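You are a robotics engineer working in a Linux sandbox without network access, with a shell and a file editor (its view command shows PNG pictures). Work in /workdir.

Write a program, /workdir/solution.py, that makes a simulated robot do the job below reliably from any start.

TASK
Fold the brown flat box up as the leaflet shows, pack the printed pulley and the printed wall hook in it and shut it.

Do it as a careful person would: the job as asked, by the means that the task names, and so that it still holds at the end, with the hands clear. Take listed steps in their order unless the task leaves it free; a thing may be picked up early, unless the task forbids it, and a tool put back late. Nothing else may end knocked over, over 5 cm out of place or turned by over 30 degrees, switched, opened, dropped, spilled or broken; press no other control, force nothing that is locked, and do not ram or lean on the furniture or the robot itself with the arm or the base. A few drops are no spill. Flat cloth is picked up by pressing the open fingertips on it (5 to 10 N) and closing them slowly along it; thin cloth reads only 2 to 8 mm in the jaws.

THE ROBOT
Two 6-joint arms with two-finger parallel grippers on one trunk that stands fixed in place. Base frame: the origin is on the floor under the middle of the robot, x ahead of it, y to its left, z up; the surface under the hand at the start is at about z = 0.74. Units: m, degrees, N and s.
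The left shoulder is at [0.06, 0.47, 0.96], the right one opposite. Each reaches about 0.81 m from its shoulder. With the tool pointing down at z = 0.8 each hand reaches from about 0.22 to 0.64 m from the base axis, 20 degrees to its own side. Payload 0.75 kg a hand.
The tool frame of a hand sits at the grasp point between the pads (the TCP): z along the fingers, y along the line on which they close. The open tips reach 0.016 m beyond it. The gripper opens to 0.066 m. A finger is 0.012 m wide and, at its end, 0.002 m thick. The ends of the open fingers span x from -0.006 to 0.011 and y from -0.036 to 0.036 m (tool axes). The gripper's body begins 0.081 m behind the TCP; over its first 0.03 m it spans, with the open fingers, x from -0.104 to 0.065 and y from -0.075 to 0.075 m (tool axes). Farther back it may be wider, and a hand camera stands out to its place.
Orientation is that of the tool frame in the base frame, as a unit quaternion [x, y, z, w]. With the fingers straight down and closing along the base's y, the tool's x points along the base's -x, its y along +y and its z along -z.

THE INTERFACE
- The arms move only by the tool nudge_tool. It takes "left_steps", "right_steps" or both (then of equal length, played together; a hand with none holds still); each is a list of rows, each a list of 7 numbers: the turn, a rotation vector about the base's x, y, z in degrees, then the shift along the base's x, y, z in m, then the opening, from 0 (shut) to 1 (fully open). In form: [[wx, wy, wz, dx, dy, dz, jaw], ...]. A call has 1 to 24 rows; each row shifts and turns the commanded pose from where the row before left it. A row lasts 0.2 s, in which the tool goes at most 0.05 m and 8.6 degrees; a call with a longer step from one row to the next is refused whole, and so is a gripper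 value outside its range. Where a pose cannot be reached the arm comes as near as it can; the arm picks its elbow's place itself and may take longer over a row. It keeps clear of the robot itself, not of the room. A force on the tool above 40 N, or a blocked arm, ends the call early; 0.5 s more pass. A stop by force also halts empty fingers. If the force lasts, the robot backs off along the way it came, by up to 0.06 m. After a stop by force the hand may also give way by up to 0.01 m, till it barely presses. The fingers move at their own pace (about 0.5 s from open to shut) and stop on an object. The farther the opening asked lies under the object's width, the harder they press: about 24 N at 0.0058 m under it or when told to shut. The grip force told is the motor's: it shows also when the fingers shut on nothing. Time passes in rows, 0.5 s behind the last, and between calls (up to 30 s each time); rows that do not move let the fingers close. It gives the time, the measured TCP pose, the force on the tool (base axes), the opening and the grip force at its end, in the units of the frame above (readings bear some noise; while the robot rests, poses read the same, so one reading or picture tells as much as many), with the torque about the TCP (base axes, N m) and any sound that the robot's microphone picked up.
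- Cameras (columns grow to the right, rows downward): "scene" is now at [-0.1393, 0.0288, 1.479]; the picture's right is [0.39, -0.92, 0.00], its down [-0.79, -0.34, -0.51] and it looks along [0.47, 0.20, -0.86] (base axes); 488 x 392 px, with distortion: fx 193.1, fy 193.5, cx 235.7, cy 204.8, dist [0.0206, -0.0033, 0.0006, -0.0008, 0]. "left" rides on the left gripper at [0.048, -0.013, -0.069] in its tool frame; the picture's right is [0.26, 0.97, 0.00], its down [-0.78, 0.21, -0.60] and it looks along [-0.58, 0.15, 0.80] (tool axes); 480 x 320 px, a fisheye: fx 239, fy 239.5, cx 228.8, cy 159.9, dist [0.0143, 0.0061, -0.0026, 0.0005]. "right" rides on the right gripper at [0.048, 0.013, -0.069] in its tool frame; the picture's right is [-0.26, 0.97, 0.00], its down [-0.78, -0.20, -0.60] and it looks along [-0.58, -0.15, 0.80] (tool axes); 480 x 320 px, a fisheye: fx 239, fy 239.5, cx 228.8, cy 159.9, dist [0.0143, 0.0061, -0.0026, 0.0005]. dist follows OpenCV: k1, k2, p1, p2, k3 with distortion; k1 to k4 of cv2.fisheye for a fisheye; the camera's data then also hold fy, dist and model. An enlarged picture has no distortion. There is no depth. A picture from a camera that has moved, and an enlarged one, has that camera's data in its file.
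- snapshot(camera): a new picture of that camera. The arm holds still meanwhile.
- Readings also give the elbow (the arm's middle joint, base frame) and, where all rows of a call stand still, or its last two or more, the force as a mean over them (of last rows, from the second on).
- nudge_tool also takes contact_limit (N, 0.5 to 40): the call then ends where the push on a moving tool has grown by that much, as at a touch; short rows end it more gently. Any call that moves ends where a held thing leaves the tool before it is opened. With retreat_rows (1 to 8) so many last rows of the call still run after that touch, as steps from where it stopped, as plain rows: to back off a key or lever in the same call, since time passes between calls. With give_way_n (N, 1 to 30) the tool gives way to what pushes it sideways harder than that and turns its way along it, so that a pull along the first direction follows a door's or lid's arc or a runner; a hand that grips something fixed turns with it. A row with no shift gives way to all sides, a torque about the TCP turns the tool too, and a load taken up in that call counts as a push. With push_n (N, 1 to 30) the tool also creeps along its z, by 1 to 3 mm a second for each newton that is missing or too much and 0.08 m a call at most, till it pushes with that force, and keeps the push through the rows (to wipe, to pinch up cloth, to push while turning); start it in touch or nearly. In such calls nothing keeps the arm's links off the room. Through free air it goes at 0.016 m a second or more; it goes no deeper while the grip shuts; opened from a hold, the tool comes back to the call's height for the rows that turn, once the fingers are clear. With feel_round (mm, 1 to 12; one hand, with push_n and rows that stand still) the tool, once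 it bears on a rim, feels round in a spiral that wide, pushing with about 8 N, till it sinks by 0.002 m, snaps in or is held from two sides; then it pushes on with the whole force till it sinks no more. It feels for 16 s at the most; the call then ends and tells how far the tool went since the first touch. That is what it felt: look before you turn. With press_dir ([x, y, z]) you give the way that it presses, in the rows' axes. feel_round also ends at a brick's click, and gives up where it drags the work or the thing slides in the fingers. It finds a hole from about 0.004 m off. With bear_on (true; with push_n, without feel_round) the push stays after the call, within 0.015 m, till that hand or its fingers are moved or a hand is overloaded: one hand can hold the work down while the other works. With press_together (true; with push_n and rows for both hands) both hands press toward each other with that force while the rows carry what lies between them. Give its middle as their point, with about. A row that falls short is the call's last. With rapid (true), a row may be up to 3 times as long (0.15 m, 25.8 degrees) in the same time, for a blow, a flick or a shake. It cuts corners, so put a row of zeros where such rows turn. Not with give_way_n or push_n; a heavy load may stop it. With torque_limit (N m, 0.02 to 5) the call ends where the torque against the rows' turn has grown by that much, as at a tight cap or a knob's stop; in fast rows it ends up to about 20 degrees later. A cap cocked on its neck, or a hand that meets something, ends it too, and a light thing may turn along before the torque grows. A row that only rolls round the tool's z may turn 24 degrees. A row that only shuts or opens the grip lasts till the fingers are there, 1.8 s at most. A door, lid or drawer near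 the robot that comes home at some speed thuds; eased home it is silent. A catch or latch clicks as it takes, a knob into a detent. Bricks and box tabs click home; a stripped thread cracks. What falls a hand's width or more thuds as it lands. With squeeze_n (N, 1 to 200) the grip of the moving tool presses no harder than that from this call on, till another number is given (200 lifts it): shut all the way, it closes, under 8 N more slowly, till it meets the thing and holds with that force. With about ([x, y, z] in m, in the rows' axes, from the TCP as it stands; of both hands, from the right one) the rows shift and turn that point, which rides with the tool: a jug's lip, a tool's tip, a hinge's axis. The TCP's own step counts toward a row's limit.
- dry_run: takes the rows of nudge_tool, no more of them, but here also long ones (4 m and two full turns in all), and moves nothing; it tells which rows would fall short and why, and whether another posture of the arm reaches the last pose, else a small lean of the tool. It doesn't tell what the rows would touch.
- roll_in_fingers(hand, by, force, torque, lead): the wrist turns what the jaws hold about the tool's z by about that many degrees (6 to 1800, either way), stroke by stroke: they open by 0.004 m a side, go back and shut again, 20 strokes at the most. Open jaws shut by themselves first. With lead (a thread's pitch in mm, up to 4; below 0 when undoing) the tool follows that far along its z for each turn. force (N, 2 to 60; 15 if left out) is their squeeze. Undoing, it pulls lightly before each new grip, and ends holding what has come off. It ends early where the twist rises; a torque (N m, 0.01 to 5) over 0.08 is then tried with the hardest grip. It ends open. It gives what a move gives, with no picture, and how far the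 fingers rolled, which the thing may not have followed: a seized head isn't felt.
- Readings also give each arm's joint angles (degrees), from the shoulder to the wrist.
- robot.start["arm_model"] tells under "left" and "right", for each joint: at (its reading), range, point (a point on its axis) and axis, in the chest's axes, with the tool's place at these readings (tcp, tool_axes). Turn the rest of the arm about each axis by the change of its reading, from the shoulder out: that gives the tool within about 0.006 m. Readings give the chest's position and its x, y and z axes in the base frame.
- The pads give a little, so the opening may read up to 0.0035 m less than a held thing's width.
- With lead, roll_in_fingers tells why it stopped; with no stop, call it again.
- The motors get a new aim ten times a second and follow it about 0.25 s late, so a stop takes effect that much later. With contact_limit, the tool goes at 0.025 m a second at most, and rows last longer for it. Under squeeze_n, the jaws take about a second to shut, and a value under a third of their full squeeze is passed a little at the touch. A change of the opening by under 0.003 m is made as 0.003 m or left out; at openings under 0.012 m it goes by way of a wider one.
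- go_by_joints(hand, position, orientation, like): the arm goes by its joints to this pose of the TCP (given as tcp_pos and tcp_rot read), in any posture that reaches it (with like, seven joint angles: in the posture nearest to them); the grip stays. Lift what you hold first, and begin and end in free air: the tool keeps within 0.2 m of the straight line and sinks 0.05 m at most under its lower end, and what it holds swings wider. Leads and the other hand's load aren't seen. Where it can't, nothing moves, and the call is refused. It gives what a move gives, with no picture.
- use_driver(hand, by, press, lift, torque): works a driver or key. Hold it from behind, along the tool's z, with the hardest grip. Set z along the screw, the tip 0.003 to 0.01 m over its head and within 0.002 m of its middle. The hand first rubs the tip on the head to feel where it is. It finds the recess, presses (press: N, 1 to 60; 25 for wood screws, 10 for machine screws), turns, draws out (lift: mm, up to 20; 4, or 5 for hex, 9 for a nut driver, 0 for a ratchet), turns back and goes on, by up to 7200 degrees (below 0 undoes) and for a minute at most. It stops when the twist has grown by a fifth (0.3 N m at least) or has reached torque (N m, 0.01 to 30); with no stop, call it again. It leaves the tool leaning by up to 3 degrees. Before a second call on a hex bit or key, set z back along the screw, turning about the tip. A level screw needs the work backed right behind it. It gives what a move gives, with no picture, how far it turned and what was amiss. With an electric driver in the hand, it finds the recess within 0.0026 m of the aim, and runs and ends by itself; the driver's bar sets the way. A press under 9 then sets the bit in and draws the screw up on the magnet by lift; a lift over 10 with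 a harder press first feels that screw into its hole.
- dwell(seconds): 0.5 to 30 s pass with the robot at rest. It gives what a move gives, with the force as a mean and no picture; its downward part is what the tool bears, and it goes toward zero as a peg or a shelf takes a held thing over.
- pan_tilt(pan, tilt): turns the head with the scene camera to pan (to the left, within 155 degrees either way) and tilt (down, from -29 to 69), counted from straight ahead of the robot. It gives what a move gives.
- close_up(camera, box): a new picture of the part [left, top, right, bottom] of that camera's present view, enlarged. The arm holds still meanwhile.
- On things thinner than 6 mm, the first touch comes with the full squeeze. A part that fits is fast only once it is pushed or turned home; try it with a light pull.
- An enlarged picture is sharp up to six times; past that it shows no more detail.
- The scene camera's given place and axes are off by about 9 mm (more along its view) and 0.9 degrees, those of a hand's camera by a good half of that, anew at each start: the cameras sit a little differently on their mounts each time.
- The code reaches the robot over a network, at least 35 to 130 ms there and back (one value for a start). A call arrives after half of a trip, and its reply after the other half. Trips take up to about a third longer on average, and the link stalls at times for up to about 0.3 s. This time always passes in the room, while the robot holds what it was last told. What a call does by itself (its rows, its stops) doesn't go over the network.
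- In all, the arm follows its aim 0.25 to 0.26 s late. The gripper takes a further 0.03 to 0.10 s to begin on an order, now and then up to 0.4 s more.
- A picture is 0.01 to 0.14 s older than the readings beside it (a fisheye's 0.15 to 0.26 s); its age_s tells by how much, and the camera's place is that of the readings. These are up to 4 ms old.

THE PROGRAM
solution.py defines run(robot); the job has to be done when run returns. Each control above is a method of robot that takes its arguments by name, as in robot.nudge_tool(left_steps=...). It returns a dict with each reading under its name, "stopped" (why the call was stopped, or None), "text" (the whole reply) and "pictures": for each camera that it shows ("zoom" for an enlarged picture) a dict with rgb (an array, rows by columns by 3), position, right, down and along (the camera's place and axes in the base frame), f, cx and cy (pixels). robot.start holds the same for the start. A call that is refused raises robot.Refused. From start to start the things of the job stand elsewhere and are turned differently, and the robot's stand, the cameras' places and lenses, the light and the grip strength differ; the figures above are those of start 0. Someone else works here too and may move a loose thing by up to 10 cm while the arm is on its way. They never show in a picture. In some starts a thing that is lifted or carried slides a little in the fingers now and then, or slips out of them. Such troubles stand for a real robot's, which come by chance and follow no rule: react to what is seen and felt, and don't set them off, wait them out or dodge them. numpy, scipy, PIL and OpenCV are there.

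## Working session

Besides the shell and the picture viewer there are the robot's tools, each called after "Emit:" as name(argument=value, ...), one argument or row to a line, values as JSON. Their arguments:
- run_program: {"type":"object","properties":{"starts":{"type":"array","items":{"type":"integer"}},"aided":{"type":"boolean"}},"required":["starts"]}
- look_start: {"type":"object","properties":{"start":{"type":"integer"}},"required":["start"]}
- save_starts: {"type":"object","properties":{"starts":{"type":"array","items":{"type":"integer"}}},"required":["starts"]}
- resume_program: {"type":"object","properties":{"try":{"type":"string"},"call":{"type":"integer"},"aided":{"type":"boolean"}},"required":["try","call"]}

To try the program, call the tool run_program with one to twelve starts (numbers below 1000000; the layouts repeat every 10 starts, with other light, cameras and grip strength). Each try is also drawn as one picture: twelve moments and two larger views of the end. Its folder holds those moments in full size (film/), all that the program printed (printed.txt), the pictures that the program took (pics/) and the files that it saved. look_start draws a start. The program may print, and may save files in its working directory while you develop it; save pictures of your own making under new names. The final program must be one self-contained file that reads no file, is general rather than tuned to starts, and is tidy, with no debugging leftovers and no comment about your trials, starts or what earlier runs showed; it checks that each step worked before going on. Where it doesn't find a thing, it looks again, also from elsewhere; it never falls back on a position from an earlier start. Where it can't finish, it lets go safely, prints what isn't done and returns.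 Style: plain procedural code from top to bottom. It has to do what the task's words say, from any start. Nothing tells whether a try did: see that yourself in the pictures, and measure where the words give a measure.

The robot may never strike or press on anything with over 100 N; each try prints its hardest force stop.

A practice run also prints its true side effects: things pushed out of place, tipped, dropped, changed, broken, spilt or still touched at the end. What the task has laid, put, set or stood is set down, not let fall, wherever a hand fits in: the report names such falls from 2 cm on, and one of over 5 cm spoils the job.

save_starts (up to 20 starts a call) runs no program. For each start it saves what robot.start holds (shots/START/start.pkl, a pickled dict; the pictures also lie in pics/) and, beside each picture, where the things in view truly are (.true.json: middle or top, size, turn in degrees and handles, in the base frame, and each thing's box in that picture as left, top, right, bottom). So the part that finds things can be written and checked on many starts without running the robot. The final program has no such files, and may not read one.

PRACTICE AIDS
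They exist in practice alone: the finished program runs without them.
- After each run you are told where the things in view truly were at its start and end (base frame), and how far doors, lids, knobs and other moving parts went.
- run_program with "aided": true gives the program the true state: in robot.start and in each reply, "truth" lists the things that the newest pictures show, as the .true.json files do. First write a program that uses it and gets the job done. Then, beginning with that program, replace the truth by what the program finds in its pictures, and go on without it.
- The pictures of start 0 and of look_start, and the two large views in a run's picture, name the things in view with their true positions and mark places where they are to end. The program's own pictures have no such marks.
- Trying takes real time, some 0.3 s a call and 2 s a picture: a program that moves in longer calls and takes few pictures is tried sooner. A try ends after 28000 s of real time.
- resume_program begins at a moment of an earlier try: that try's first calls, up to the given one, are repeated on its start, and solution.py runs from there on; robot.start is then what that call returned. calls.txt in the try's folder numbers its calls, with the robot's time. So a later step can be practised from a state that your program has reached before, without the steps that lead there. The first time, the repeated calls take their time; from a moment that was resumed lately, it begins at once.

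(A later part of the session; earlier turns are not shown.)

Emit:
run_program(
  starts=[51230,8881,70312,4443,512344,2225,77706,23457,350018,888889,6061,31414],
  aided=true,
)

```text
start 51230: the program ran to its end; ended at 1021 s after 541 calls; force stops 0; side effects: none; picture: runs/107_start51230/film.png
truly, at the start (base frame, m): brown flat box middle [0.435, 0.032, 0.741], turned 151.0 degrees; printed pulley middle [0.636, 0.155, 0.749], turned 121.0 degrees; brown flat box inside top [0.434, 0.03, 0.743], turned 151.0 degrees; printed wall hook middle [0.626, -0.047, 0.749], turned -62.0 degrees; brown flat box left lid wing middle [0.42, -0.189, 0.741], turned to 0.0 degrees (shut 90.0, open 0.0); brown flat box lid middle [0.339, -0.139, 0.741], turned to -0.0 degrees (shut 90.0, open 0.0); brown flat box lid flap middle [0.294, -0.218, 0.741], turned to 0.0 degrees (shut 90.0, open 0.0); brown flat box left back ear middle [0.478, -0.107, 0.741], turned to 0.0 degrees (shut 90.0, open 0.0); brown flat box back wall middle [0.386, -0.056, 0.741], turned to -0.0 degrees (shut 90.0, open 0.0); brown flat box right lid wing middle [0.254, -0.095, 0.741], turned to 0.0 degrees (shut 90.0, open 0.0); brown flat box right back ear middle [0.294, -0.004, 0.741], turned to 0.0 degrees (shut 90.0, open 0.0); brown flat box left side middle [0.527, -0.02, 0.741], turned to -0.0 degrees (shut 90.0, open 0.0); brown flat box right side middle [0.343, 0.084, 0.741], turned to -0.0 degrees (shut 90.0, open 0.0); brown flat box right front ear middle [0.393, 0.173, 0.741], turned to -0.0 degrees (shut 90.0, open 0.0); brown flat box front wall middle [0.484, 0.12, 0.741], turned to -0.0 degrees (shut 90.0, open 0.0); brown flat box wall top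 middle [0.498, 0.144, 0.741], turned to -0.0 degrees (shut 90.0, open 0.0)
truly, at the end (base frame, m): brown flat box middle [0.417, 0.063, 0.741], turned -176.0 degrees; printed pulley middle [0.385, 0.054, 0.752], turned 152.0 degrees; printed wall hook middle [0.441, 0.058, 0.752], turned 94.0 degrees; brown flat box wall top middle [0.412, 0.137, 0.79], turned to 89.7 degrees (shut 90.0, open 0.0); brown flat box front wall middle [0.412, 0.14, 0.766], turned to 89.5 degrees (shut 90.0, open 0.0); brown flat box inner wall middle [0.412, 0.133, 0.766], turned to 90.8 degrees (shut 90.0, open 0.0); brown flat box lid flap middle [0.413, 0.129, 0.767], turned to 84.2 degrees (shut 90.0, open 0.0); brown flat box lid middle [0.418, 0.056, 0.788], turned to 93.9 degrees (shut 90.0, open 0.0); brown flat box right lid wing middle [0.34, 0.053, 0.769], turned to 87.8 degrees (shut 90.0, open 0.0); brown flat box right side middle [0.336, 0.057, 0.766], turned to 89.5 degrees (shut 90.0, open 0.0); folded teal t-shirt middle [0.392, -0.515, 0.771], turned -89.0 degrees; brown flat box left side middle [0.499, 0.069, 0.766], turned to 89.5 degrees (shut 90.0, open 0.0); folded teal t-shirt middle [0.395, -0.511, 0.75], turned -91.0 degrees; gear crank middle [0.445, 0.372, 0.754], turned -90.0 degrees; brown flat box back wall middle [0.423, -0.014, 0.766], turned to 87.4 degrees (shut 90.0, open 0.0); three-armed bridge middle [0.588, 0.365, 0.746], turned -90.0 degrees
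truly, parts that move: brown flat box left lid wing turns from 90 (shut) to 0 (open) degrees: 0 at the start, 0 to 156.4 on the way, 92.4 at the end; brown flat box lid turns from 90 (shut) to 0 (open) degrees: -0 at the start, -7.3 to 93.9 on the way, 93.9 at the end; brown flat box lid flap turns from 90 (shut) to 0 (open) degrees: 0 at the start, -25.8 to 97.2 on the way, 84.2 at the end; brown flat box left back ear turns from 90 (shut) to 0 (open) degrees: 0 at the start, -1.7 to 150.5 on the way, 89.5 at the end; brown flat box back wall turns from 90 (shut) to 0 (open) degrees: -0 at the start, -1.1 to 90.6 on the way, 87.4 at the end; brown flat box right lid wing turns from 90 (shut) to 0 (open) degrees: 0 at the start, 0 to 157.9 on the way, 87.8 at the end; brown flat box right back ear turns from 90 (shut) to 0 (open) degrees: 0 at the start, -0.5 to 148.9 on the way, 89.5 at the end; brown flat box left side turns from 90 (shut) to 0 (open) degrees: -0 at the start, -0 to 135.1 on the way, 89.5 at the end

start 8881: the program ran to its end; ended at 966 s after 501 calls; force stops 0; side effects: none; picture: runs/107_start8881/film.png
truly, at the start (base frame, m): brown flat box middle [0.481, 0.074, 0.741], turned 165.0 degrees; printed pulley middle [0.655, 0.1, 0.749], turned 90.0 degrees; brown flat box inside top [0.481, 0.072, 0.743], turned 165.0 degrees; printed wall hook middle [0.61, -0.205, 0.749], turned -101.0 degrees; brown flat box right front ear middle [0.407, 0.201, 0.741], turned to -0.0 degrees (shut 90.0, open 0.0); pin cap middle [0.375, 0.345, 0.746], turned 90.0 degrees; brown flat box wall top middle [0.516, 0.198, 0.741], turned to -0.0 degrees (shut 90.0, open 0.0); brown flat box front wall middle [0.508, 0.171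, 0.741], turned to -0.0 degrees (shut 90.0, open 0.0); brown flat box inner wall middle [0.523, 0.224, 0.741], turned to 0.0 degrees (shut 90.0, open 0.0); brown flat box right side middle [0.379, 0.102, 0.741], turned to -0.0 degrees (shut 90.0, open 0.0); gear crank middle [0.445, 0.372, 0.754], turned -90.0 degrees; folded teal t-shirt middle [0.392, -0.515, 0.771], turned -89.0 degrees; pin cap middle [0.375, 0.4, 0.746], turned 90.0 degrees; folded teal t-shirt middle [0.395, -0.511, 0.75], turned -91.0 degrees; three-armed bridge middle [0.588, 0.365, 0.746], turned -90.0 degrees; brown flat box right back ear middle [0.353, 0.006, 0.741], turned to 0.0 degrees (shut 90.0, open 0.0)
truly, at the end (base frame, m): brown flat box middle [0.407, 0.065, 0.741], turned -175.0 degrees; printed pulley middle [0.377, 0.056, 0.752], turned 138.0 degrees; brown flat box inside top [0.407, 0.063, 0.743], turned -175.0 degrees; brown flat box wall top middle [0.401, 0.138, 0.79], turned to 90.1 degrees (shut 90.0, open 0.0); brown flat box front wall middle [0.4, 0.141, 0.766], turned to 89.5 degrees (shut 90.0, open 0.0); brown flat box lid flap middle [0.401, 0.13, 0.767], turned to 84.6 degrees (shut 90.0, open 0.0); brown flat box inner wall middle [0.401, 0.134, 0.766], turned to 90.4 degrees (shut 90.0, open 0.0); brown flat box lid middle [0.408, 0.057, 0.788], turned to 93.6 degrees (shut 90.0, open 0.0); brown flat box right lid wing middle [0.331, 0.053, 0.77], turned to 91.5 degrees (shut 90.0, open 0.0); brown flat box right side middle [0.326, 0.057, 0.766], turned to 89.4 degrees (shut 90.0, open 0.0); folded teal t-shirt middle [0.392, -0.515, 0.771], turned -89.0 degrees; brown flat box left side middle [0.489, 0.072, 0.766], turned to 89.4 degrees (shut 90.0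, open 0.0); folded teal t-shirt middle [0.395, -0.511, 0.75], turned -91.0 degrees; gear crank middle [0.445, 0.372, 0.754], turned -90.0 degrees; brown flat box back wall middle [0.414, -0.013, 0.766], turned to 87.4 degrees (shut 90.0, open 0.0); three-armed bridge middle [0.588, 0.365, 0.746], turned -90.0 degrees
truly, parts that move: brown flat box right front ear turns from 90 (shut) to 0 (open) degrees: -0 at the start, -3.8 to 127.7 on the way, 89.6 at the end; brown flat box wall top turns from 90 (shut) to 0 (open) degrees: -0 at the start, -0.2 to 98.1 on the way, 90.1 at the end; brown flat box front wall turns from 90 (shut) to 0 (open) degrees: -0 at the start, -0.2 to 94.9 on the way, 89.5 at the end; brown flat box inner wall turns from 90 (shut) to 0 (open) degrees: 0 at the start, 0 to 108.3 on the way, 90.4 at the end; brown flat box right side turns from 90 (shut) to 0 (open) degrees: -0 at the start, -0 to 136.4 on the way, 89.4 at the end; brown flat box right back ear turns from 90 (shut) to 0 (open) degrees: 0 at the start, -3.8 to 150.8 on the way, 89.5 at the end; brown flat box lid flap turns from 90 (shut) to 0 (open) degrees: 0 at the start, -19 to 99.8 on the way, 84.6 at the end; brown flat box back wall turns from 90 (shut) to 0 (open) degrees: -0 at the start, -1.1 to 90.6 on the way, 87.4 at the end

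start 70312: the program ran to its end; ended at 994 s after 508 calls; force stops 1, the hardest at 40 N; side effects: none; picture: runs/107_start70312/film.png
truly, at the start (base frame, m): brown flat box middle [0.472, -0.099, 0.741], turned -171.0 degrees; printed pulley middle [0.596, 0.175, 0.749], turned 124.0 degrees; brown flat box inside top [0.472, -0.101, 0.743], turned -171.0 degrees; printed wall hook middle [0.665, -0.156, 0.749], turned -58.0 degrees; brown flat box right back ear middle [0.384, -0.215, 0.741], turned to 0.0 degrees (shut 90.0, open 0.0); brown flat box inner wall middle [0.448, 0.054, 0.741], turned to 0.0 degrees (shut 90.0, open 0.0); brown flat box right side middle [0.368, -0.116, 0.741], turned to -0.0 degrees (shut 90.0, open 0.0); brown flat box wall top middle [0.452, 0.028, 0.741], turned to 0.0 degrees (shut 90.0, open 0.0); brown flat box right lid wing middle [0.409, -0.311, 0.741], turned to 0.0 degrees (shut 90.0, open 0.0); brown flat box back wall middle [0.488, -0.199, 0.741], turned to -0.0 degrees (shut 90.0, open 0.0); brown flat box front wall middle [0.457, 0.0, 0.741], turned to -0.0 degrees (shut 90.0, open 0.0); brown flat box right front ear middle [0.352, -0.014, 0.741], turned to -0.0 degrees (shut 90.0, open 0.0); pin cap middle [0.375, 0.345, 0.746], turned 90.0 degrees; brown flat box lid middle [0.503, -0.293, 0.741], turned to 0.0 degrees (shut 90.0, open 0.0); gear crank middle [0.445, 0.372, 0.754], turned -90.0 degrees; brown flat box left front ear middle [0.561, 0.019, 0.741], turned to -0.0 degrees (shut 90.0, open 0.0)
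truly, at the end (base frame, m): brown flat box middle [0.41, 0.052, 0.741], turned -176.0 degrees; printed pulley middle [0.381, 0.043, 0.752], turned 139.0 degrees; brown flat box inside top [0.41, 0.05, 0.743], turned -176.0 degrees; printed wall hook middle [0.43, 0.044, 0.752], turned 93.0 degrees; brown flat box wall top middle [0.405, 0.125, 0.789], turned to 92.7 degrees (shut 90.0, open 0.0); brown flat box front wall middle [0.405, 0.128, 0.766], turned to 89.5 degrees (shut 90.0, open 0.0); brown flat box inner wall middle [0.405, 0.122, 0.766], turned to 87.5 degrees (shut 90.0, open 0.0); brown flat box lid flap middle [0.406, 0.117, 0.766], turned to 84.5 degrees (shut 90.0, open 0.0); brown flat box lid middle [0.41, 0.045, 0.788], turned to 94.0 degrees (shut 90.0, open 0.0); brown flat box right lid wing middle [0.334, 0.042, 0.769], turned to 92.6 degrees (shut 90.0, open 0.0); brown flat box right side middle [0.328, 0.046, 0.766], turned to 89.5 degrees (shut 90.0, open 0.0); brown flat box left lid wing middle [0.486, 0.052, 0.769], turned to 92.4 degrees (shut 90.0, open 0.0); folded teal t-shirt middle [0.392, -0.515, 0.771], turned -89.0 degrees; brown flat box left side middle [0.492, 0.057, 0.766], turned to 89.5 degrees (shut 90.0, open 0.0); folded teal t-shirt middle [0.395, -0.511, 0.75], turned -91.0 degrees; gear crank middle [0.445, 0.372, 0.754], turned -90.0 degrees
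truly, parts that move: brown flat box right back ear turns from 90 (shut) to 0 (open) degrees: 0 at the start, -1.2 to 151.9 on the way, 89.4 at the end; brown flat box inner wall turns from 90 (shut) to 0 (open) degrees: 0 at the start, 0 to 107.3 on the way, 87.5 at the end; brown flat box right side turns from 90 (shut) to 0 (open) degrees: -0 at the start, -0 to 133.6 on the way, 89.5 at the end; brown flat box wall top turns from 90 (shut) to 0 (open) degrees: 0 at the start, -0.1 to 98.1 on the way, 92.7 at the end; brown flat box right lid wing turns from 90 (shut) to 0 (open) degrees: 0 at the start, 0 to 156.7 on the way, 92.6 at the end; brown flat box back wall turns from 90 (shut) to 0 (open) degrees: -0 at the start, -1.1 to 90.6 on the way, 87.5 at the end; brown flat box front wall turns from 90 (shut) to 0 (open) degrees: -0 at the start, -0.2 to 95.6 on the way, 89.5 at the end; brown flat box right front ear turns from 90 (shut) to 0 (open) degrees: -0 at the start, -0.1 to 117.8 on the way, 89.6 at the end

start 4443: the program ran to its end; ended at 900 s after 457 calls; force stops 0; side effects: none; picture: runs/107_start4443/film.png
truly, at the start (base frame, m): brown flat box middle [0.462, -0.088, 0.741], turned 173.0 degrees; printed pulley middle [0.556, 0.155, 0.749], turned 78.0 degrees; brown flat box inside top [0.462, -0.089, 0.743], turned 173.0 degrees; printed wall hook middle [0.621, -0.204, 0.749], turned -94.0 degrees; brown flat box right back ear middle [0.345, -0.174, 0.741], turned to 0.0 degrees (shut 90.0, open 0.0); brown flat box back wall middle [0.449, -0.188, 0.741], turned to -0.0 degrees (shut 90.0, open 0.0); brown flat box right side middle [0.357, -0.074, 0.741], turned to -0.0 degrees (shut 90.0,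 open 0.0); brown flat box right lid wing middle [0.342, -0.273, 0.741], turned to 0.0 degrees (shut 90.0, open 0.0); brown flat box lid middle [0.437, -0.282, 0.741], turned to 0.0 degrees (shut 90.0, open 0.0); brown flat box left back ear middle [0.554, -0.2, 0.741], turned to 0.0 degrees (shut 90.0, open 0.0); brown flat box right front ear middle [0.37, 0.027, 0.741], turned to -0.0 degrees (shut 90.0, open 0.0); brown flat box left lid wing middle [0.532, -0.297, 0.741], turned to 0.0 degrees (shut 90.0, open 0.0); brown flat box lid flap middle [0.426, -0.373, 0.741], turned to 0.0 degrees (shut 90.0, open 0.0); brown flat box left side middle [0.567, -0.101, 0.741], turned to -0.0 degrees (shut 90.0, open 0.0); brown flat box front wall middle [0.475, 0.012, 0.741], turned to -0.0 degrees (shut 90.0, open 0.0); brown flat box inner wall middle [0.482, 0.066, 0.741], turned to 0.0 degrees (shut 90.0, open 0.0)
truly, at the end (base frame, m): brown flat box middle [0.414, 0.028, 0.741], turned -176.0 degrees; printed pulley middle [0.382, 0.023, 0.752], turned 112.0 degrees; brown flat box inside top [0.414, 0.027, 0.743], turned -176.0 degrees; printed wall hook middle [0.456, 0.024, 0.752], turned -87.0 degrees; brown flat box wall top middle [0.409, 0.102, 0.789], turned to 90.7 degrees (shut 90.0, open 0.0); brown flat box front wall middle [0.409, 0.105, 0.766], turned to 89.4 degrees (shut 90.0, open 0.0); brown flat box inner wall middle [0.409, 0.098, 0.766], turned to 89.2 degrees (shut 90.0, open 0.0); brown flat box lid flap middle [0.41, 0.094, 0.763], turned to 83.7 degrees (shut 90.0, open 0.0); brown flat box lid middle [0.414, 0.021, 0.786], turned to 95.1 degrees (shut 90.0, open 0.0); pin cap middle [0.375, 0.345, 0.746], turned 90.0 degrees; folded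 teal t-shirt middle [0.392, -0.515, 0.771], turned -89.0 degrees; brown flat box right side middle [0.332, 0.023, 0.766], turned to 89.7 degrees (shut 90.0, open 0.0); brown flat box right lid wing middle [0.338, 0.019, 0.768], turned to 92.8 degrees (shut 90.0, open 0.0); folded teal t-shirt middle [0.395, -0.511, 0.75], turned -91.0 degrees; gear crank middle [0.445, 0.372, 0.754], turned -90.0 degrees; brown flat box left side middle [0.495, 0.033, 0.766], turned to 89.7 degrees (shut 90.0, open 0.0)
truly, parts that move: brown flat box right back ear turns from 90 (shut) to 0 (open) degrees: 0 at the start, -1.6 to 145.9 on the way, 89.7 at the end; brown flat box back wall turns from 90 (shut) to 0 (open) degrees: -0 at the start, -1.1 to 90.6 on the way, 87.5 at the end; brown flat box right side turns from 90 (shut) to 0 (open) degrees: -0 at the start, -0 to 135.1 on the way, 89.7 at the end; brown flat box right lid wing turns from 90 (shut) to 0 (open) degrees: 0 at the start, 0 to 158.5 on the way, 92.8 at the end; brown flat box lid turns from 90 (shut) to 0 (open) degrees: 0 at the start, -11.4 to 95.1 on the way, 95.1 at the end; brown flat box left back ear turns from 90 (shut) to 0 (open) degrees: 0 at the start, -2.7 to 150 on the way, 89.7 at the end; brown flat box right front ear turns from 90 (shut) to 0 (open) degrees: -0 at the start, -2.2 to 126.6 on the way, 89.6 at the end; brown flat box left lid wing turns from 90 (shut) to 0 (open) degrees: 0 at the start, 0 to 156.9 on the way, 93.1 at the end

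start 512344: the program ran to its end; ended at 950 s after 494 calls; force stops 0; side effects: none; picture: runs/107_start512344/film.png
truly, at the start (base frame, m): brown flat box middle [0.482, 0.033, 0.741], turned 169.0 degrees; printed pulley middle [0.671, 0.122, 0.749], turned 100.0 degrees; brown flat box inside top [0.482, 0.031, 0.743], turned 169.0 degrees; printed wall hook middle [0.617, -0.157, 0.749], turned -114.0 degrees; brown flat box right front ear middle [0.398, 0.153, 0.741], turned to -0.0 degrees (shut 90.0, open 0.0); brown flat box right lid wing middle [0.351, -0.145, 0.741], turned to 0.0 degrees (shut 90.0, open 0.0); brown flat box right back ear middle [0.359, -0.046, 0.741], turned to 0.0 degrees (shut 90.0, open 0.0); pin cap middle [0.375, 0.345, 0.746], turned 90.0 degrees; brown flat box inner wall middle [0.511, 0.185, 0.741], turned to 0.0 degrees (shut 90.0, open 0.0); brown flat box wall top middle [0.506, 0.159, 0.741], turned to -0.0 degrees (shut 90.0, open 0.0); brown flat box front wall middle [0.501, 0.132, 0.741], turned to -0.0 degrees (shut 90.0, open 0.0); brown flat box right side middle [0.378, 0.053, 0.741], turned to -0.0 degrees (shut 90.0, open 0.0); brown flat box lid middle [0.445, -0.16, 0.741], turned to 0.0 degrees (shut 90.0, open 0.0); brown flat box back wall middle [0.463, -0.066, 0.741], turned to -0.0 degrees (shut 90.0, open 0.0); gear crank middle [0.445, 0.372, 0.754], turned -90.0 degrees; brown flat box lid flap middle [0.428, -0.249, 0.741], turned to 0.0 degrees (shut 90.0, open 0.0)
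truly, at the end (base frame, m): brown flat box middle [0.416, 0.031, 0.741], turned -176.0 degrees; printed pulley middle [0.384, 0.025, 0.752], turned 132.0 degrees; brown flat box wall top middle [0.411, 0.104, 0.789], turned to 91.5 degrees (shut 90.0, open 0.0); brown flat box front wall middle [0.411, 0.107, 0.766], turned to 89.4 degrees (shut 90.0, open 0.0); brown flat box inner wall middle [0.411, 0.1, 0.766], turned to 87.6 degrees (shut 90.0, open 0.0); brown flat box lid flap middle [0.412, 0.096, 0.763], turned to 84.6 degrees (shut 90.0, open 0.0); brown flat box lid middle [0.416, 0.024, 0.786], turned to 95.1 degrees (shut 90.0, open 0.0); pin cap middle [0.375, 0.345, 0.746], turned 90.0 degrees; folded teal t-shirt middle [0.392, -0.515, 0.771], turned -89.0 degrees; brown flat box right side middle [0.334, 0.025, 0.766], turned to 89.7 degrees (shut 90.0, open 0.0); brown flat box right lid wing middle [0.34, 0.021, 0.768], turned to 92.5 degrees (shut 90.0, open 0.0); folded teal t-shirt middle [0.395, -0.511, 0.75], turned -91.0 degrees; gear crank middle [0.445, 0.372, 0.754], turned -90.0 degrees; brown flat box left side middle [0.497, 0.036, 0.766], turned to 89.7 degrees (shut 90.0, open 0.0); pin cap middle [0.375, 0.4, 0.746], turned 90.0 degrees; brown flat box back wall middle [0.421, -0.047, 0.766], turned to 87.6 degrees (shut 90.0, open 0.0)
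truly, parts that move: brown flat box right front ear turns from 90 (shut) to 0 (open) degrees: -0 at the start, -5.5 to 122.8 on the way, 89.6 at the end; brown flat box right lid wing turns from 90 (shut) to 0 (open) degrees: 0 at the start, 0 to 156.3 on the way, 92.5 at the end; brown flat box right back ear turns from 90 (shut) to 0 (open) degrees: 0 at the start, -5.5 to 147 on the way, 90.3 at the end; brown flat box inner wall turns from 90 (shut) to 0 (open) degrees: 0 at the start, 0 to 107.2 on the way, 87.6 at the end; brown flat box wall top turns from 90 (shut) to 0 (open) degrees: -0 at the start, -0.2 to 98 on the way, 91.5 at the end; brown flat box front wall turns from 90 (shut) to 0 (open) degrees: -0 at the start, -0.2 to 95.4 on the way, 89.4 at the end; brown flat box right side turns from 90 (shut) to 0 (open) degrees: -0 at the start, -0 to 137.2 on the way, 89.7 at the end; brown flat box lid turns from 90 (shut) to 0 (open) degrees: 0 at the start, -8.2 to 95.1 on the way, 95.1 at the end

start 2225: the program ran to its end; ended at 953 s after 488 calls; force stops 0; side effects: none; picture: runs/107_start2225/film.png
truly, at the start (base frame, m): brown flat box middle [0.454, -0.07, 0.741], turned 161.0 degrees; printed pulley middle [0.663, 0.123, 0.749], turned 110.0 degrees; brown flat box inside top [0.453, -0.071, 0.743], turned 161.0 degrees; printed wall hook middle [0.657, -0.12, 0.749], turned -115.0 degrees; brown flat box lid middle [0.391, -0.256, 0.741], turned to 0.0 degrees (shut 90.0, open 0.0); brown flat box right lid wing middle [0.3, -0.228, 0.741], turned to 0.0 degrees (shut 90.0, open 0.0); brown flat box back wall middle [0.422, -0.165, 0.741], turned to -0.0 degrees (shut 90.0, open 0.0); brown flat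 box right back ear middle [0.322, -0.131, 0.741], turned to 0.0 degrees (shut 90.0, open 0.0); brown flat box lid flap middle [0.362, -0.342, 0.741], turned to 0.0 degrees (shut 90.0, open 0.0); planet gear middle [0.385, 0.695, 0.752], turned 101.0 degrees; brown flat box left lid wing middle [0.481, -0.289, 0.741], turned to 0.0 degrees (shut 90.0, open 0.0); planet gear middle [0.41, 0.772, 0.752], turned 112.0 degrees; brown flat box left back ear middle [0.522, -0.198, 0.741], turned to 0.0 degrees (shut 90.0, open 0.0); brown flat box right side middle [0.354, -0.036, 0.741], turned to 0.0 degrees (shut 90.0, open 0.0); sun gear middle [0.385, 0.535, 0.769], turned -83.0 degrees; brown flat box left side middle [0.554, -0.103, 0.741], turned to -0.0 degrees (shut 90.0, open 0.0)
truly, at the end (base frame, m): brown flat box middle [0.416, 0.048, 0.741], turned -177.0 degrees; printed pulley middle [0.388, 0.041, 0.752], turned 139.0 degrees; brown flat box inside top [0.416, 0.046, 0.743], turned -177.0 degrees; printed wall hook middle [0.457, 0.04, 0.752], turned -88.0 degrees; brown flat box wall top middle [0.412, 0.121, 0.79], turned to 89.6 degrees (shut 90.0, open 0.0); brown flat box front wall middle [0.412, 0.125, 0.766], turned to 89.4 degrees (shut 90.0, open 0.0); brown flat box lid flap middle [0.413, 0.113, 0.769], turned to 86.6 degrees (shut 90.0, open 0.0); brown flat box inner wall middle [0.412, 0.117, 0.766], turned to 89.5 degrees (shut 90.0, open 0.0); brown flat box lid middle [0.416, 0.041, 0.789], turned to 93.0 degrees (shut 90.0, open 0.0); brown flat box right lid wing middle [0.34, 0.04, 0.771], turned to 93.3 degrees (shut 90.0, open 0.0); brown flat box right side middle [0.334, 0.044, 0.766], turned to 89.3 degrees (shut 90.0,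 open 0.0); folded teal t-shirt middle [0.392, -0.515, 0.771], turned -89.0 degrees; brown flat box left side middle [0.497, 0.051, 0.766], turned to 89.3 degrees (shut 90.0, open 0.0); folded teal t-shirt middle [0.395, -0.51, 0.75], turned -91.0 degrees; gear crank middle [0.445, 0.372, 0.754], turned -90.0 degrees; brown flat box back wall middle [0.419, -0.03, 0.766], turned to 87.4 degrees (shut 90.0, open 0.0)
truly, parts that move: brown flat box lid turns from 90 (shut) to 0 (open) degrees: 0 at the start, -6.4 to 93 on the way, 93 at the end; brown flat box right lid wing turns from 90 (shut) to 0 (open) degrees: 0 at the start, 0 to 158 on the way, 93.3 at the end; brown flat box back wall turns from 90 (shut) to 0 (open) degrees: -0 at the start, -1.2 to 90.6 on the way, 87.4 at the end; brown flat box right back ear turns from 90 (shut) to 0 (open) degrees: 0 at the start, -4.8 to 150 on the way, 89.4 at the end; brown flat box lid flap turns from 90 (shut) to 0 (open) degrees: 0 at the start, -20.6 to 100.1 on the way, 86.6 at the end; brown flat box left lid wing turns from 90 (shut) to 0 (open) degrees: 0 at the start, -0.1 to 157.4 on the way, 93.1 at the end; brown flat box left back ear turns from 90 (shut) to 0 (open) degrees: 0 at the start, -2.3 to 150.7 on the way, 89.4 at the end; brown flat box right side turns from 90 (shut) to 0 (open) degrees: 0 at the start, 0 to 136.9 on the way, 89.3 at the end

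start 77706: the program ran to its end; ended at 890 s after 446 calls; force stops 0; side effects: none; picture: runs/107_start77706/film.png
truly, at the start (base frame, m): brown flat box middle [0.434, 0.014, 0.741], turned 170.0 degrees; printed pulley middle [0.653, 0.134, 0.749], turned 99.0 degrees; brown flat box inside top [0.434, 0.012, 0.743], turned 170.0 degrees; printed wall hook middle [0.566, -0.216, 0.749], turned -100.0 degrees; planet gear middle [0.385, 0.695, 0.752], turned 101.0 degrees; planet gear middle [0.41, 0.772, 0.752], turned 112.0 degrees; sun gear middle [0.385, 0.535, 0.769], turned -83.0 degrees; ring gear middle [0.56, 0.715, 0.748], turned -90.0 degrees; brown flat box right back ear middle [0.313, -0.067, 0.741], turned to 0.0 degrees (shut 90.0, open 0.0); brown flat box right lid wing middle [0.306, -0.166, 0.741], turned to 0.0 degrees (shut 90.0, open 0.0); pin cap middle [0.375, 0.455, 0.746], turned 90.0 degrees; gear set base middle [0.535, 0.54, 0.763], turned -90.0 degrees; brown flat box back wall middle [0.417, -0.086, 0.741], turned to -0.0 degrees (shut 90.0, open 0.0); brown flat box right side middle [0.33, 0.032, 0.741], turned to -0.0 degrees (shut 90.0, open 0.0); brown flat box lid middle [0.4, -0.18, 0.741], turned to 0.0 degrees (shut 90.0, open 0.0); brown flat box lid flap middle [0.384, -0.269, 0.741], turned to 0.0 degrees (shut 90.0, open 0.0)
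truly, at the end (base frame, m): brown flat box middle [0.42, 0.029, 0.741], turned -176.0 degrees; printed pulley middle [0.391, 0.024, 0.752], turned 136.0 degrees; brown flat box inside top [0.42, 0.027, 0.743], turned -176.0 degrees; brown flat box wall top middle [0.415, 0.102, 0.79], turned to 89.4 degrees (shut 90.0, open 0.0); brown flat box front wall middle [0.415, 0.105, 0.766], turned to 89.4 degrees (shut 90.0, open 0.0); brown flat box inner wall middle [0.415, 0.098, 0.766], turned to 89.8 degrees (shut 90.0, open 0.0); brown flat box lid flap middle [0.415, 0.094, 0.763], turned to 84.5 degrees (shut 90.0, open 0.0); brown flat box lid middle [0.42, 0.022, 0.786], turned to 95.1 degrees (shut 90.0, open 0.0); folded teal t-shirt middle [0.392, -0.515, 0.771], turned -89.0 degrees; brown flat box right side middle [0.338, 0.023, 0.766], turned to 89.7 degrees (shut 90.0, open 0.0); brown flat box right lid wing middle [0.344, 0.019, 0.768], turned to 92.5 degrees (shut 90.0, open 0.0); folded teal t-shirt middle [0.395, -0.511, 0.75], turned -91.0 degrees; gear crank middle [0.445, 0.372, 0.754], turned -90.0 degrees; brown flat box left side middle [0.501, 0.034, 0.766], turned to 89.7 degrees (shut 90.0, open 0.0); brown flat box back wall middle [0.425, -0.049, 0.766], turned to 87.6 degrees (shut 90.0, open 0.0); three-armed bridge middle [0.588, 0.365, 0.746], turned -90.0 degrees
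truly, parts that move: brown flat box right back ear turns from 90 (shut) to 0 (open) degrees: 0 at the start, -3.2 to 150.5 on the way, 90.8 at the end; brown flat box right lid wing turns from 90 (shut) to 0 (open) degrees: 0 at the start, 0 to 158 on the way, 92.5 at the end; brown flat box back wall turns from 90 (shut) to 0 (open) degrees: -0 at the start, -1.2 to 90.6 on the way, 87.6 at the end; brown flat box right side turns from 90 (shut) to 0 (open) degrees: -0 at the start, -0 to 136.1 on the way, 89.7 at the end; brown flat box lid turns from 90 (shut) to 0 (open) degrees: 0 at the start, -5.4 to 95.1 on the way, 95.1 at the end; brown flat box lid flap turns from 90 (shut) to 0 (open) degrees: 0 at the start, -28.3 to 101.1 on the way, 84.5 at the end; brown flat box left lid wing turns from 90 (shut) to 0 (open) degrees: 0 at the start, -0.4 to 159 on the way, 94.2 at the end; brown flat box right front ear turns from 90 (shut) to 0 (open) degrees: -0 at the start, -3.2 to 125.4 on the way, 89.6 at the end

start 23457: the program ran to its end; ended at 1039 s after 513 calls; force stops 0; side effects: none; picture: runs/107_start23457/film.png
truly, at the start (base frame, m): brown flat box middle [0.483, 0.05, 0.742], turned 164.0 degrees; printed pulley middle [0.656, 0.1, 0.749], turned 90.0 degrees; brown flat box inside top [0.483, 0.048, 0.743], turned 164.0 degrees; printed wall hook middle [0.639, -0.081, 0.749], turned -109.0 degrees; brown flat box right front ear middle [0.41, 0.178, 0.741], turned to 0.0 degrees (shut 90.0, open 0.0); brown flat box right side middle [0.382, 0.079, 0.742], turned to 0.0 degrees (shut 90.0, open 0.0); brown flat box wall top middle [0.519, 0.173, 0.741], turned to 0.0 degrees (shut 90.0, open 0.0);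 brown flat box front wall middle [0.511, 0.147, 0.741], turned to 0.0 degrees (shut 90.0, open 0.0); brown flat box inner wall middle [0.526, 0.199, 0.741], turned to 0.0 degrees (shut 90.0, open 0.0); pin cap middle [0.375, 0.345, 0.746], turned 90.0 degrees; gear crank middle [0.445, 0.372, 0.754], turned -90.0 degrees; pin cap middle [0.375, 0.4, 0.746], turned 90.0 degrees; brown flat box right back ear middle [0.354, -0.017, 0.742], turned to 0.0 degrees (shut 90.0, open 0.0); brown flat box left front ear middle [0.613, 0.119, 0.741], turned to 0.0 degrees (shut 90.0, open 0.0); three-armed bridge middle [0.588, 0.365, 0.746], turned -90.0 degrees; brown flat box back wall middle [0.456, -0.047, 0.741], turned to -0.0 degrees (shut 90.0, open 0.0)
truly, at the end (base frame, m): brown flat box middle [0.415, 0.058, 0.741], turned -177.0 degrees; printed pulley middle [0.383, 0.049, 0.752], turned 119.0 degrees; brown flat box wall top middle [0.41, 0.131, 0.79], turned to 90.1 degrees (shut 90.0, open 0.0); brown flat box front wall middle [0.41, 0.135, 0.766], turned to 89.5 degrees (shut 90.0, open 0.0); brown flat box inner wall middle [0.41, 0.128, 0.766], turned to 90.4 degrees (shut 90.0, open 0.0); brown flat box lid flap middle [0.411, 0.123, 0.767], turned to 84.5 degrees (shut 90.0, open 0.0); brown flat box lid middle [0.415, 0.051, 0.788], turned to 93.7 degrees (shut 90.0, open 0.0); brown flat box right lid wing middle [0.339, 0.049, 0.77], turned to 92.7 degrees (shut 90.0, open 0.0); brown flat box right side middle [0.333, 0.053, 0.766], turned to 89.4 degrees (shut 90.0, open 0.0); folded teal t-shirt middle [0.392, -0.515, 0.771], turned -89.0 degrees; brown flat box left lid wing middle [0.492, 0.058, 0.77], turned to 88.1 degrees (shut 90.0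, open 0.0); brown flat box left side middle [0.496, 0.063, 0.766], turned to 89.4 degrees (shut 90.0, open 0.0); folded teal t-shirt middle [0.395, -0.511, 0.75], turned -91.0 degrees; gear crank middle [0.445, 0.372, 0.754], turned -90.0 degrees; brown flat box back wall middle [0.419, -0.02, 0.766], turned to 87.4 degrees (shut 90.0, open 0.0); three-armed bridge middle [0.588, 0.365, 0.746], turned -90.0 degrees
truly, parts that move: brown flat box right front ear turns from 90 (shut) to 0 (open) degrees: 0 at the start, -2.8 to 125 on the way, 89.6 at the end; brown flat box right side turns from 90 (shut) to 0 (open) degrees: 0 at the start, 0 to 135.8 on the way, 89.4 at the end; brown flat box wall top turns from 90 (shut) to 0 (open) degrees: 0 at the start, -0.2 to 97.3 on the way, 90.1 at the end; brown flat box front wall turns from 90 (shut) to 0 (open) degrees: 0 at the start, -0.2 to 96.2 on the way, 89.5 at the end; brown flat box inner wall turns from 90 (shut) to 0 (open) degrees: 0 at the start, 0 to 107.2 on the way, 90.4 at the end; brown flat box right back ear turns from 90 (shut) to 0 (open) degrees: 0 at the start, -2.7 to 150.1 on the way, 89.5 at the end; brown flat box left front ear turns from 90 (shut) to 0 (open) degrees: 0 at the start, -1.7 to 128.2 on the way, 89.6 at the end; brown flat box back wall turns from 90 (shut) to 0 (open) degrees: -0 at the start, -1.2 to 90.6 on the way, 87.4 at the end

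start 350018: the program ran to its end; ended at 1058 s after 539 calls; force stops 0; side effects: none; picture: runs/107_start350018/film.png
truly, at the start (base frame, m): brown flat box middle [0.479, 0.078, 0.741], turned 162.0 degrees; printed pulley middle [0.655, 0.1, 0.749], turned 90.0 degrees; brown flat box inside top [0.479, 0.076, 0.743], turned 162.0 degrees; printed wall hook middle [0.652, -0.205, 0.749], turned -60.0 degrees; folded teal t-shirt middle [0.392, -0.515, 0.771], turned -89.0 degrees; brown flat box right side middle [0.379, 0.11, 0.741], turned to -0.0 degrees (shut 90.0, open 0.0); brown flat box right front ear middle [0.411, 0.208, 0.741], turned to -0.0 degrees (shut 90.0, open 0.0); folded teal t-shirt middle [0.395, -0.51, 0.75], turned -91.0 degrees; pin cap middle [0.375, 0.345, 0.746], turned 90.0 degrees; brown flat box right back ear middle [0.348, 0.015, 0.741], turned to 0.0 degrees (shut 90.0, open 0.0); brown flat box front wall middle [0.511, 0.173, 0.741], turned to -0.0 degrees (shut 90.0, open 0.0); brown flat box wall top middle [0.519, 0.199, 0.741], turned to -0.0 degrees (shut 90.0, open 0.0); pin cap middle [0.375, 0.4, 0.746], turned 90.0 degrees; gear crank middle [0.445, 0.372, 0.754], turned -90.0 degrees; brown flat box inner wall middle [0.528, 0.225, 0.741], turned to 0.0 degrees (shut 90.0, open 0.0); brown flat box back wall middle [0.448, -0.018, 0.741], turned to -0.0 degrees (shut 90.0, open 0.0)
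truly, at the end (base frame, m): brown flat box middle [0.416, 0.054, 0.741], turned -177.0 degrees; printed pulley middle [0.384, 0.047, 0.752], turned 123.0 degrees; brown flat box wall top middle [0.412, 0.127, 0.789], turned to 92.5 degrees (shut 90.0, open 0.0); brown flat box front wall middle [0.412, 0.131, 0.766], turned to 89.5 degrees (shut 90.0, open 0.0); brown flat box inner wall middle [0.413, 0.124, 0.766], turned to 88.0 degrees (shut 90.0, open 0.0); brown flat box lid flap middle [0.413, 0.12, 0.766], turned to 83.9 degrees (shut 90.0, open 0.0); brown flat box lid middle [0.416, 0.047, 0.787], turned to 94.2 degrees (shut 90.0, open 0.0); brown flat box right lid wing middle [0.34, 0.046, 0.769], turned to 92.7 degrees (shut 90.0, open 0.0); brown flat box right side middle [0.334, 0.05, 0.766], turned to 89.5 degrees (shut 90.0, open 0.0); folded teal t-shirt middle [0.392, -0.515, 0.771], turned -89.0 degrees; brown flat box left side middle [0.498, 0.058, 0.766], turned to 89.5 degrees (shut 90.0, open 0.0); folded teal t-shirt middle [0.395, -0.51, 0.75], turned -91.0 degrees; gear crank middle [0.445, 0.372, 0.754], turned -90.0 degrees; brown flat box back wall middle [0.42, -0.024, 0.766], turned to 87.5 degrees (shut 90.0, open 0.0); three-armed bridge middle [0.587, 0.365, 0.746], turned -90.0 degrees; sun gear middle [0.385, 0.535, 0.769], turned -83.0 degrees
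truly, parts that move: brown flat box right side turns from 90 (shut) to 0 (open) degrees: -0 at the start, -0 to 134.8 on the way, 89.5 at the end; brown flat box right front ear turns from 90 (shut) to 0 (open) degrees: -0 at the start, -2.9 to 127.3 on the way, 89.6 at the end; brown flat box right back ear turns from 90 (shut) to 0 (open) degrees: 0 at the start, -1.7 to 150.1 on the way, 89.5 at the end; brown flat box front wall turns from 90 (shut) to 0 (open) degrees: -0 at the start, -0.2 to 94.5 on the way, 89.5 at the end; brown flat box wall top turns from 90 (shut) to 0 (open) degrees: -0 at the start, -0.2 to 97.7 on the way, 92.5 at the end; brown flat box inner wall turns from 90 (shut) to 0 (open) degrees: 0 at the start, 0 to 106.8 on the way, 88 at the end; brown flat box back wall turns from 90 (shut) to 0 (open) degrees: -0 at the start, -1.1 to 90.6 on the way, 87.5 at the end; brown flat box lid flap turns from 90 (shut) to 0 (open) degrees: 0 at the start, -21.1 to 96.6 on the way, 83.9 at the end

start 888889: the program ran to its end; ended at 1016 s after 537 calls; force stops 0; side effects: none; picture: runs/107_start888889/film.png
truly, at the start (base frame, m): brown flat box middle [0.421, -0.054, 0.741], turned -165.0 degrees; printed pulley middle [0.597, 0.15, 0.749], turned 81.0 degrees; brown flat box inside top [0.422, -0.055, 0.743], turned -165.0 degrees; printed wall hook middle [0.649, -0.184, 0.749], turned -116.0 degrees; planet gear middle [0.41, 0.772, 0.752], turned 112.0 degrees; planet gear middle [0.385, 0.695, 0.752], turned 101.0 degrees; ring gear middle [0.56, 0.715, 0.748], turned -90.0 degrees; brown flat box right back ear middle [0.345, -0.177, 0.741], turned to 0.0 degrees (shut 90.0, open 0.0); brown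 flat box right side middle [0.319, -0.08, 0.741], turned to -0.0 degrees (shut 90.0, open 0.0); sun gear middle [0.385, 0.535, 0.769], turned -83.0 degrees; brown flat box back wall middle [0.447, -0.151, 0.741], turned to -0.0 degrees (shut 90.0, open 0.0); brown flat box right lid wing middle [0.38, -0.271, 0.741], turned to 0.0 degrees (shut 90.0, open 0.0); brown flat box right front ear middle [0.293, 0.019, 0.741], turned to -0.0 degrees (shut 90.0, open 0.0); gear set base middle [0.535, 0.54, 0.763], turned -90.0 degrees; brown flat box lid middle [0.471, -0.244, 0.741], turned to 0.0 degrees (shut 90.0, open 0.0); brown flat box front wall middle [0.396, 0.044, 0.741], turned to -0.0 degrees (shut 90.0, open 0.0)
truly, at the end (base frame, m): brown flat box middle [0.412, 0.051, 0.741], turned -177.0 degrees; printed pulley middle [0.379, 0.044, 0.752], turned 108.0 degrees; brown flat box wall top middle [0.409, 0.124, 0.789], turned to 91.5 degrees (shut 90.0, open 0.0); brown flat box front wall middle [0.409, 0.128, 0.766], turned to 89.4 degrees (shut 90.0, open 0.0); brown flat box lid flap middle [0.409, 0.116, 0.769], turned to 86.8 degrees (shut 90.0, open 0.0); brown flat box inner wall middle [0.409, 0.12, 0.766], turned to 87.7 degrees (shut 90.0, open 0.0); brown flat box lid middle [0.413, 0.044, 0.789], turned to 92.8 degrees (shut 90.0, open 0.0); brown flat box right lid wing middle [0.336, 0.043, 0.771], turned to 92.4 degrees (shut 90.0, open 0.0); brown flat box right side middle [0.331, 0.047, 0.766], turned to 89.3 degrees (shut 90.0, open 0.0); folded teal t-shirt middle [0.392, -0.515, 0.771], turned -89.0 degrees; brown flat box left side middle [0.494, 0.055, 0.766], turned to 89.3 degrees (shut 90.0, open 0.0); folded teal t-shirt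 middle [0.395, -0.511, 0.75], turned -91.0 degrees; gear crank middle [0.445, 0.372, 0.754], turned -90.0 degrees; brown flat box back wall middle [0.416, -0.027, 0.766], turned to 87.4 degrees (shut 90.0, open 0.0); three-armed bridge middle [0.588, 0.365, 0.746], turned -90.0 degrees; sun gear middle [0.385, 0.535, 0.769], turned -83.0 degrees
truly, parts that move: brown flat box right back ear turns from 90 (shut) to 0 (open) degrees: 0 at the start, -1 to 150.1 on the way, 89.4 at the end; brown flat box right side turns from 90 (shut) to 0 (open) degrees: -0 at the start, -0 to 132.5 on the way, 89.3 at the end; brown flat box back wall turns from 90 (shut) to 0 (open) degrees: -0 at the start, -1.1 to 90.6 on the way, 87.4 at the end; brown flat box right lid wing turns from 90 (shut) to 0 (open) degrees: 0 at the start, 0 to 156.7 on the way, 92.4 at the end; brown flat box right front ear turns from 90 (shut) to 0 (open) degrees: -0 at the start, -4.4 to 124.7 on the way, 89.6 at the end; brown flat box lid turns from 90 (shut) to 0 (open) degrees: 0 at the start, -3 to 92.8 on the way, 92.8 at the end; brown flat box front wall turns from 90 (shut) to 0 (open) degrees: -0 at the start, -0.3 to 95.7 on the way, 89.4 at the end; brown flat box lid flap turns from 90 (shut) to 0 (open) degrees: 0 at the start, -15.2 to 95.6 on the way, 86.8 at the end

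start 6061: the program ran to its end; ended at 957 s after 496 calls; force stops 0; side effects: none; picture: runs/107_start6061/film.png
truly, at the start (base frame, m): brown flat box middle [0.481, 0.074, 0.741], turned 165.0 degrees; printed pulley middle [0.655, 0.1, 0.749], turned 90.0 degrees; brown flat box inside top [0.481, 0.072, 0.743], turned 165.0 degrees; printed wall hook middle [0.61, -0.205, 0.749], turned -101.0 degrees; folded teal t-shirt middle [0.392, -0.515, 0.771], turned -89.0 degrees; brown flat box right side middle [0.379, 0.102, 0.741], turned to -0.0 degrees (shut 90.0, open 0.0); brown flat box right front ear middle [0.407, 0.201, 0.741], turned to -0.0 degrees (shut 90.0, open 0.0); folded teal t-shirt middle [0.395, -0.511, 0.75], turned -91.0 degrees; brown flat box right back ear middle [0.353, 0.006, 0.741], turned to 0.0 degrees (shut 90.0, open 0.0); brown flat box front wall middle [0.508, 0.171, 0.741], turned to -0.0 degrees (shut 90.0, open 0.0); brown flat box back wall middle [0.454, -0.023, 0.741], turned to -0.0 degrees (shut 90.0, open 0.0); brown flat box wall top middle [0.516, 0.198, 0.741], turned to -0.0 degrees (shut 90.0, open 0.0); pin cap middle [0.375, 0.345, 0.746], turned 90.0 degrees; brown flat box inner wall middle [0.523, 0.224, 0.741], turned to 0.0 degrees (shut 90.0, open 0.0); brown flat box right lid wing middle [0.336, -0.093, 0.741], turned to 0.0 degrees (shut 90.0, open 0.0); gear crank middle [0.445, 0.372, 0.754], turned -90.0 degrees
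truly, at the end (base frame, m): brown flat box middle [0.412, 0.054, 0.741], turned -175.0 degrees; printed pulley middle [0.381, 0.05, 0.752], turned 137.0 degrees; brown flat box inside top [0.412, 0.052, 0.743], turned -175.0 degrees; printed wall hook middle [0.453, 0.046, 0.752], turned -87.0 degrees; brown flat box wall top middle [0.406, 0.127, 0.79], turned to 89.5 degrees (shut 90.0, open 0.0); brown flat box front wall middle [0.405, 0.13, 0.766], turned to 89.4 degrees (shut 90.0, open 0.0); brown flat box inner wall middle [0.406, 0.123, 0.766], turned to 89.6 degrees (shut 90.0, open 0.0); brown flat box lid flap middle [0.406, 0.119, 0.767], turned to 86.1 degrees (shut 90.0, open 0.0); brown flat box lid middle [0.412, 0.047, 0.788], turned to 93.6 degrees (shut 90.0, open 0.0); brown flat box right lid wing middle [0.336, 0.043, 0.77], turned to 93.2 degrees (shut 90.0, open 0.0); brown flat box right side middle [0.33, 0.047, 0.766], turned to 89.4 degrees (shut 90.0, open 0.0); folded teal t-shirt middle [0.392, -0.515, 0.771], turned -89.0 degrees; brown flat box left side middle [0.493, 0.06, 0.766], turned to 89.4 degrees (shut 90.0, open 0.0); pin cap middle [0.375, 0.345, 0.746], turned 90.0 degrees; folded teal t-shirt middle [0.395, -0.511, 0.75], turned -91.0 degrees; gear crank middle [0.445, 0.372, 0.754], turned -90.0 degrees
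truly, parts that move: brown flat box right side turns from 90 (shut) to 0 (open) degrees: -0 at the start, -0 to 136.2 on the way, 89.4 at the end; brown flat box right front ear turns from 90 (shut) to 0 (open) degrees: -0 at the start, -3.4 to 127.3 on the way, 89.6 at the end; brown flat box right back ear turns from 90 (shut) to 0 (open) degrees: 0 at the start, -3.4 to 150.7 on the way, 89.4 at the end; brown flat box front wall turns from 90 (shut) to 0 (open) degrees: -0 at the start, -0.2 to 94.8 on the way, 89.4 at the end; brown flat box back wall turns from 90 (shut) to 0 (open) degrees: -0 at the start, -1.1 to 90.6 on the way, 87.4 at the end; brown flat box wall top turns from 90 (shut) to 0 (open) degrees: -0 at the start, -0.2 to 98 on the way, 89.5 at the end; brown flat box inner wall turns from 90 (shut) to 0 (open) degrees: 0 at the start, 0 to 106.7 on the way, 89.6 at the end; brown flat box right lid wing turns from 90 (shut) to 0 (open) degrees: 0 at the start, 0 to 157.8 on the way, 93.2 at the end

start 31414: the program ran to its end; ended at 932 s after 462 calls; force stops 0; side effects: none; picture: runs/107_start31414/film.png
truly, at the start (base frame, m): brown flat box middle [0.482, 0.033, 0.741], turned 169.0 degrees; printed pulley middle [0.671, 0.123, 0.749], turned 100.0 degrees; brown flat box inside top [0.482, 0.031, 0.743], turned 169.0 degrees; printed wall hook middle [0.617, -0.156, 0.749], turned -114.0 degrees; brown flat box right lid wing middle [0.351, -0.145, 0.741], turned to 0.0 degrees (shut 90.0, open 0.0); brown flat box lid middle [0.445, -0.16, 0.741], turned to 0.0 degrees (shut 90.0, open 0.0); brown flat box back wall middle [0.463, -0.066, 0.741], turned to -0.0 degrees (shut 90.0, open 0.0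); brown flat box right back ear middle [0.359, -0.046, 0.741], turned to 0.0 degrees (shut 90.0, open 0.0); brown flat box lid flap middle [0.428, -0.249, 0.741], turned to 0.0 degrees (shut 90.0, open 0.0); brown flat box left lid wing middle [0.538, -0.181, 0.741], turned to 0.0 degrees (shut 90.0, open 0.0); planet gear middle [0.385, 0.695, 0.752], turned 101.0 degrees; brown flat box left back ear middle [0.567, -0.085, 0.741], turned to 0.0 degrees (shut 90.0, open 0.0); planet gear middle [0.41, 0.772, 0.752], turned 112.0 degrees; brown flat box right side middle [0.378, 0.053, 0.741], turned to -0.0 degrees (shut 90.0, open 0.0); brown flat box left side middle [0.586, 0.013, 0.741], turned to -0.0 degrees (shut 90.0, open 0.0); sun gear middle [0.385, 0.535, 0.769], turned -83.0 degrees
truly, at the end (base frame, m): brown flat box middle [0.418, 0.027, 0.741], turned -177.0 degrees; printed pulley middle [0.387, 0.023, 0.752], turned 132.0 degrees; brown flat box wall top middle [0.414, 0.1, 0.789], turned to 91.4 degrees (shut 90.0, open 0.0); brown flat box front wall middle [0.414, 0.104, 0.766], turned to 89.4 degrees (shut 90.0, open 0.0); brown flat box inner wall middle [0.414, 0.097, 0.766], turned to 87.7 degrees (shut 90.0, open 0.0); brown flat box lid flap middle [0.415, 0.092, 0.763], turned to 84.5 degrees (shut 90.0, open 0.0); brown flat box lid middle [0.418, 0.02, 0.786], turned to 95.1 degrees (shut 90.0, open 0.0); pin cap middle [0.375, 0.345, 0.746], turned 90.0 degrees; folded teal t-shirt middle [0.392, -0.515, 0.771], turned -89.0 degrees; brown flat box right side middle [0.336, 0.023, 0.766], turned to 89.7 degrees (shut 90.0, open 0.0); brown flat box right lid wing middle [0.342, 0.018, 0.768], turned to 90.7 degrees (shut 90.0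, open 0.0); folded teal t-shirt middle [0.395, -0.51, 0.75], turned -91.0 degrees; gear crank middle [0.445, 0.372, 0.754], turned -90.0 degrees; brown flat box left lid wing middle [0.494, 0.026, 0.768], turned to 93.0 degrees (shut 90.0, open 0.0); brown flat box left side middle [0.5, 0.031, 0.766], turned to 89.7 degrees (shut 90.0, open 0.0); pin cap middle [0.375, 0.4, 0.746], turned 90.0 degrees
truly, parts that move: brown flat box right lid wing turns from 90 (shut) to 0 (open) degrees: 0 at the start, 0 to 155.4 on the way, 90.7 at the end; brown flat box lid turns from 90 (shut) to 0 (open) degrees: 0 at the start, -9.4 to 95.1 on the way, 95.1 at the end; brown flat box back wall turns from 90 (shut) to 0 (open) degrees: -0 at the start, -1.2 to 90.6 on the way, 87.5 at the end; brown flat box right back ear turns from 90 (shut) to 0 (open) degrees: 0 at the start, -2.5 to 147 on the way, 89.9 at the end; brown flat box lid flap turns from 90 (shut) to 0 (open) degrees: 0 at the start, -24.8 to 98.3 on the way, 84.5 at the end; brown flat box left lid wing turns from 90 (shut) to 0 (open) degrees: 0 at the start, -0.5 to 157.1 on the way, 93 at the end; brown flat box left back ear turns from 90 (shut) to 0 (open) degrees: 0 at the start, -2.2 to 150.1 on the way, 89.9 at the end; brown flat box right side turns from 90 (shut) to 0 (open) degrees: -0 at the start, -0 to 135.7 on the way, 89.7 at the end
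```

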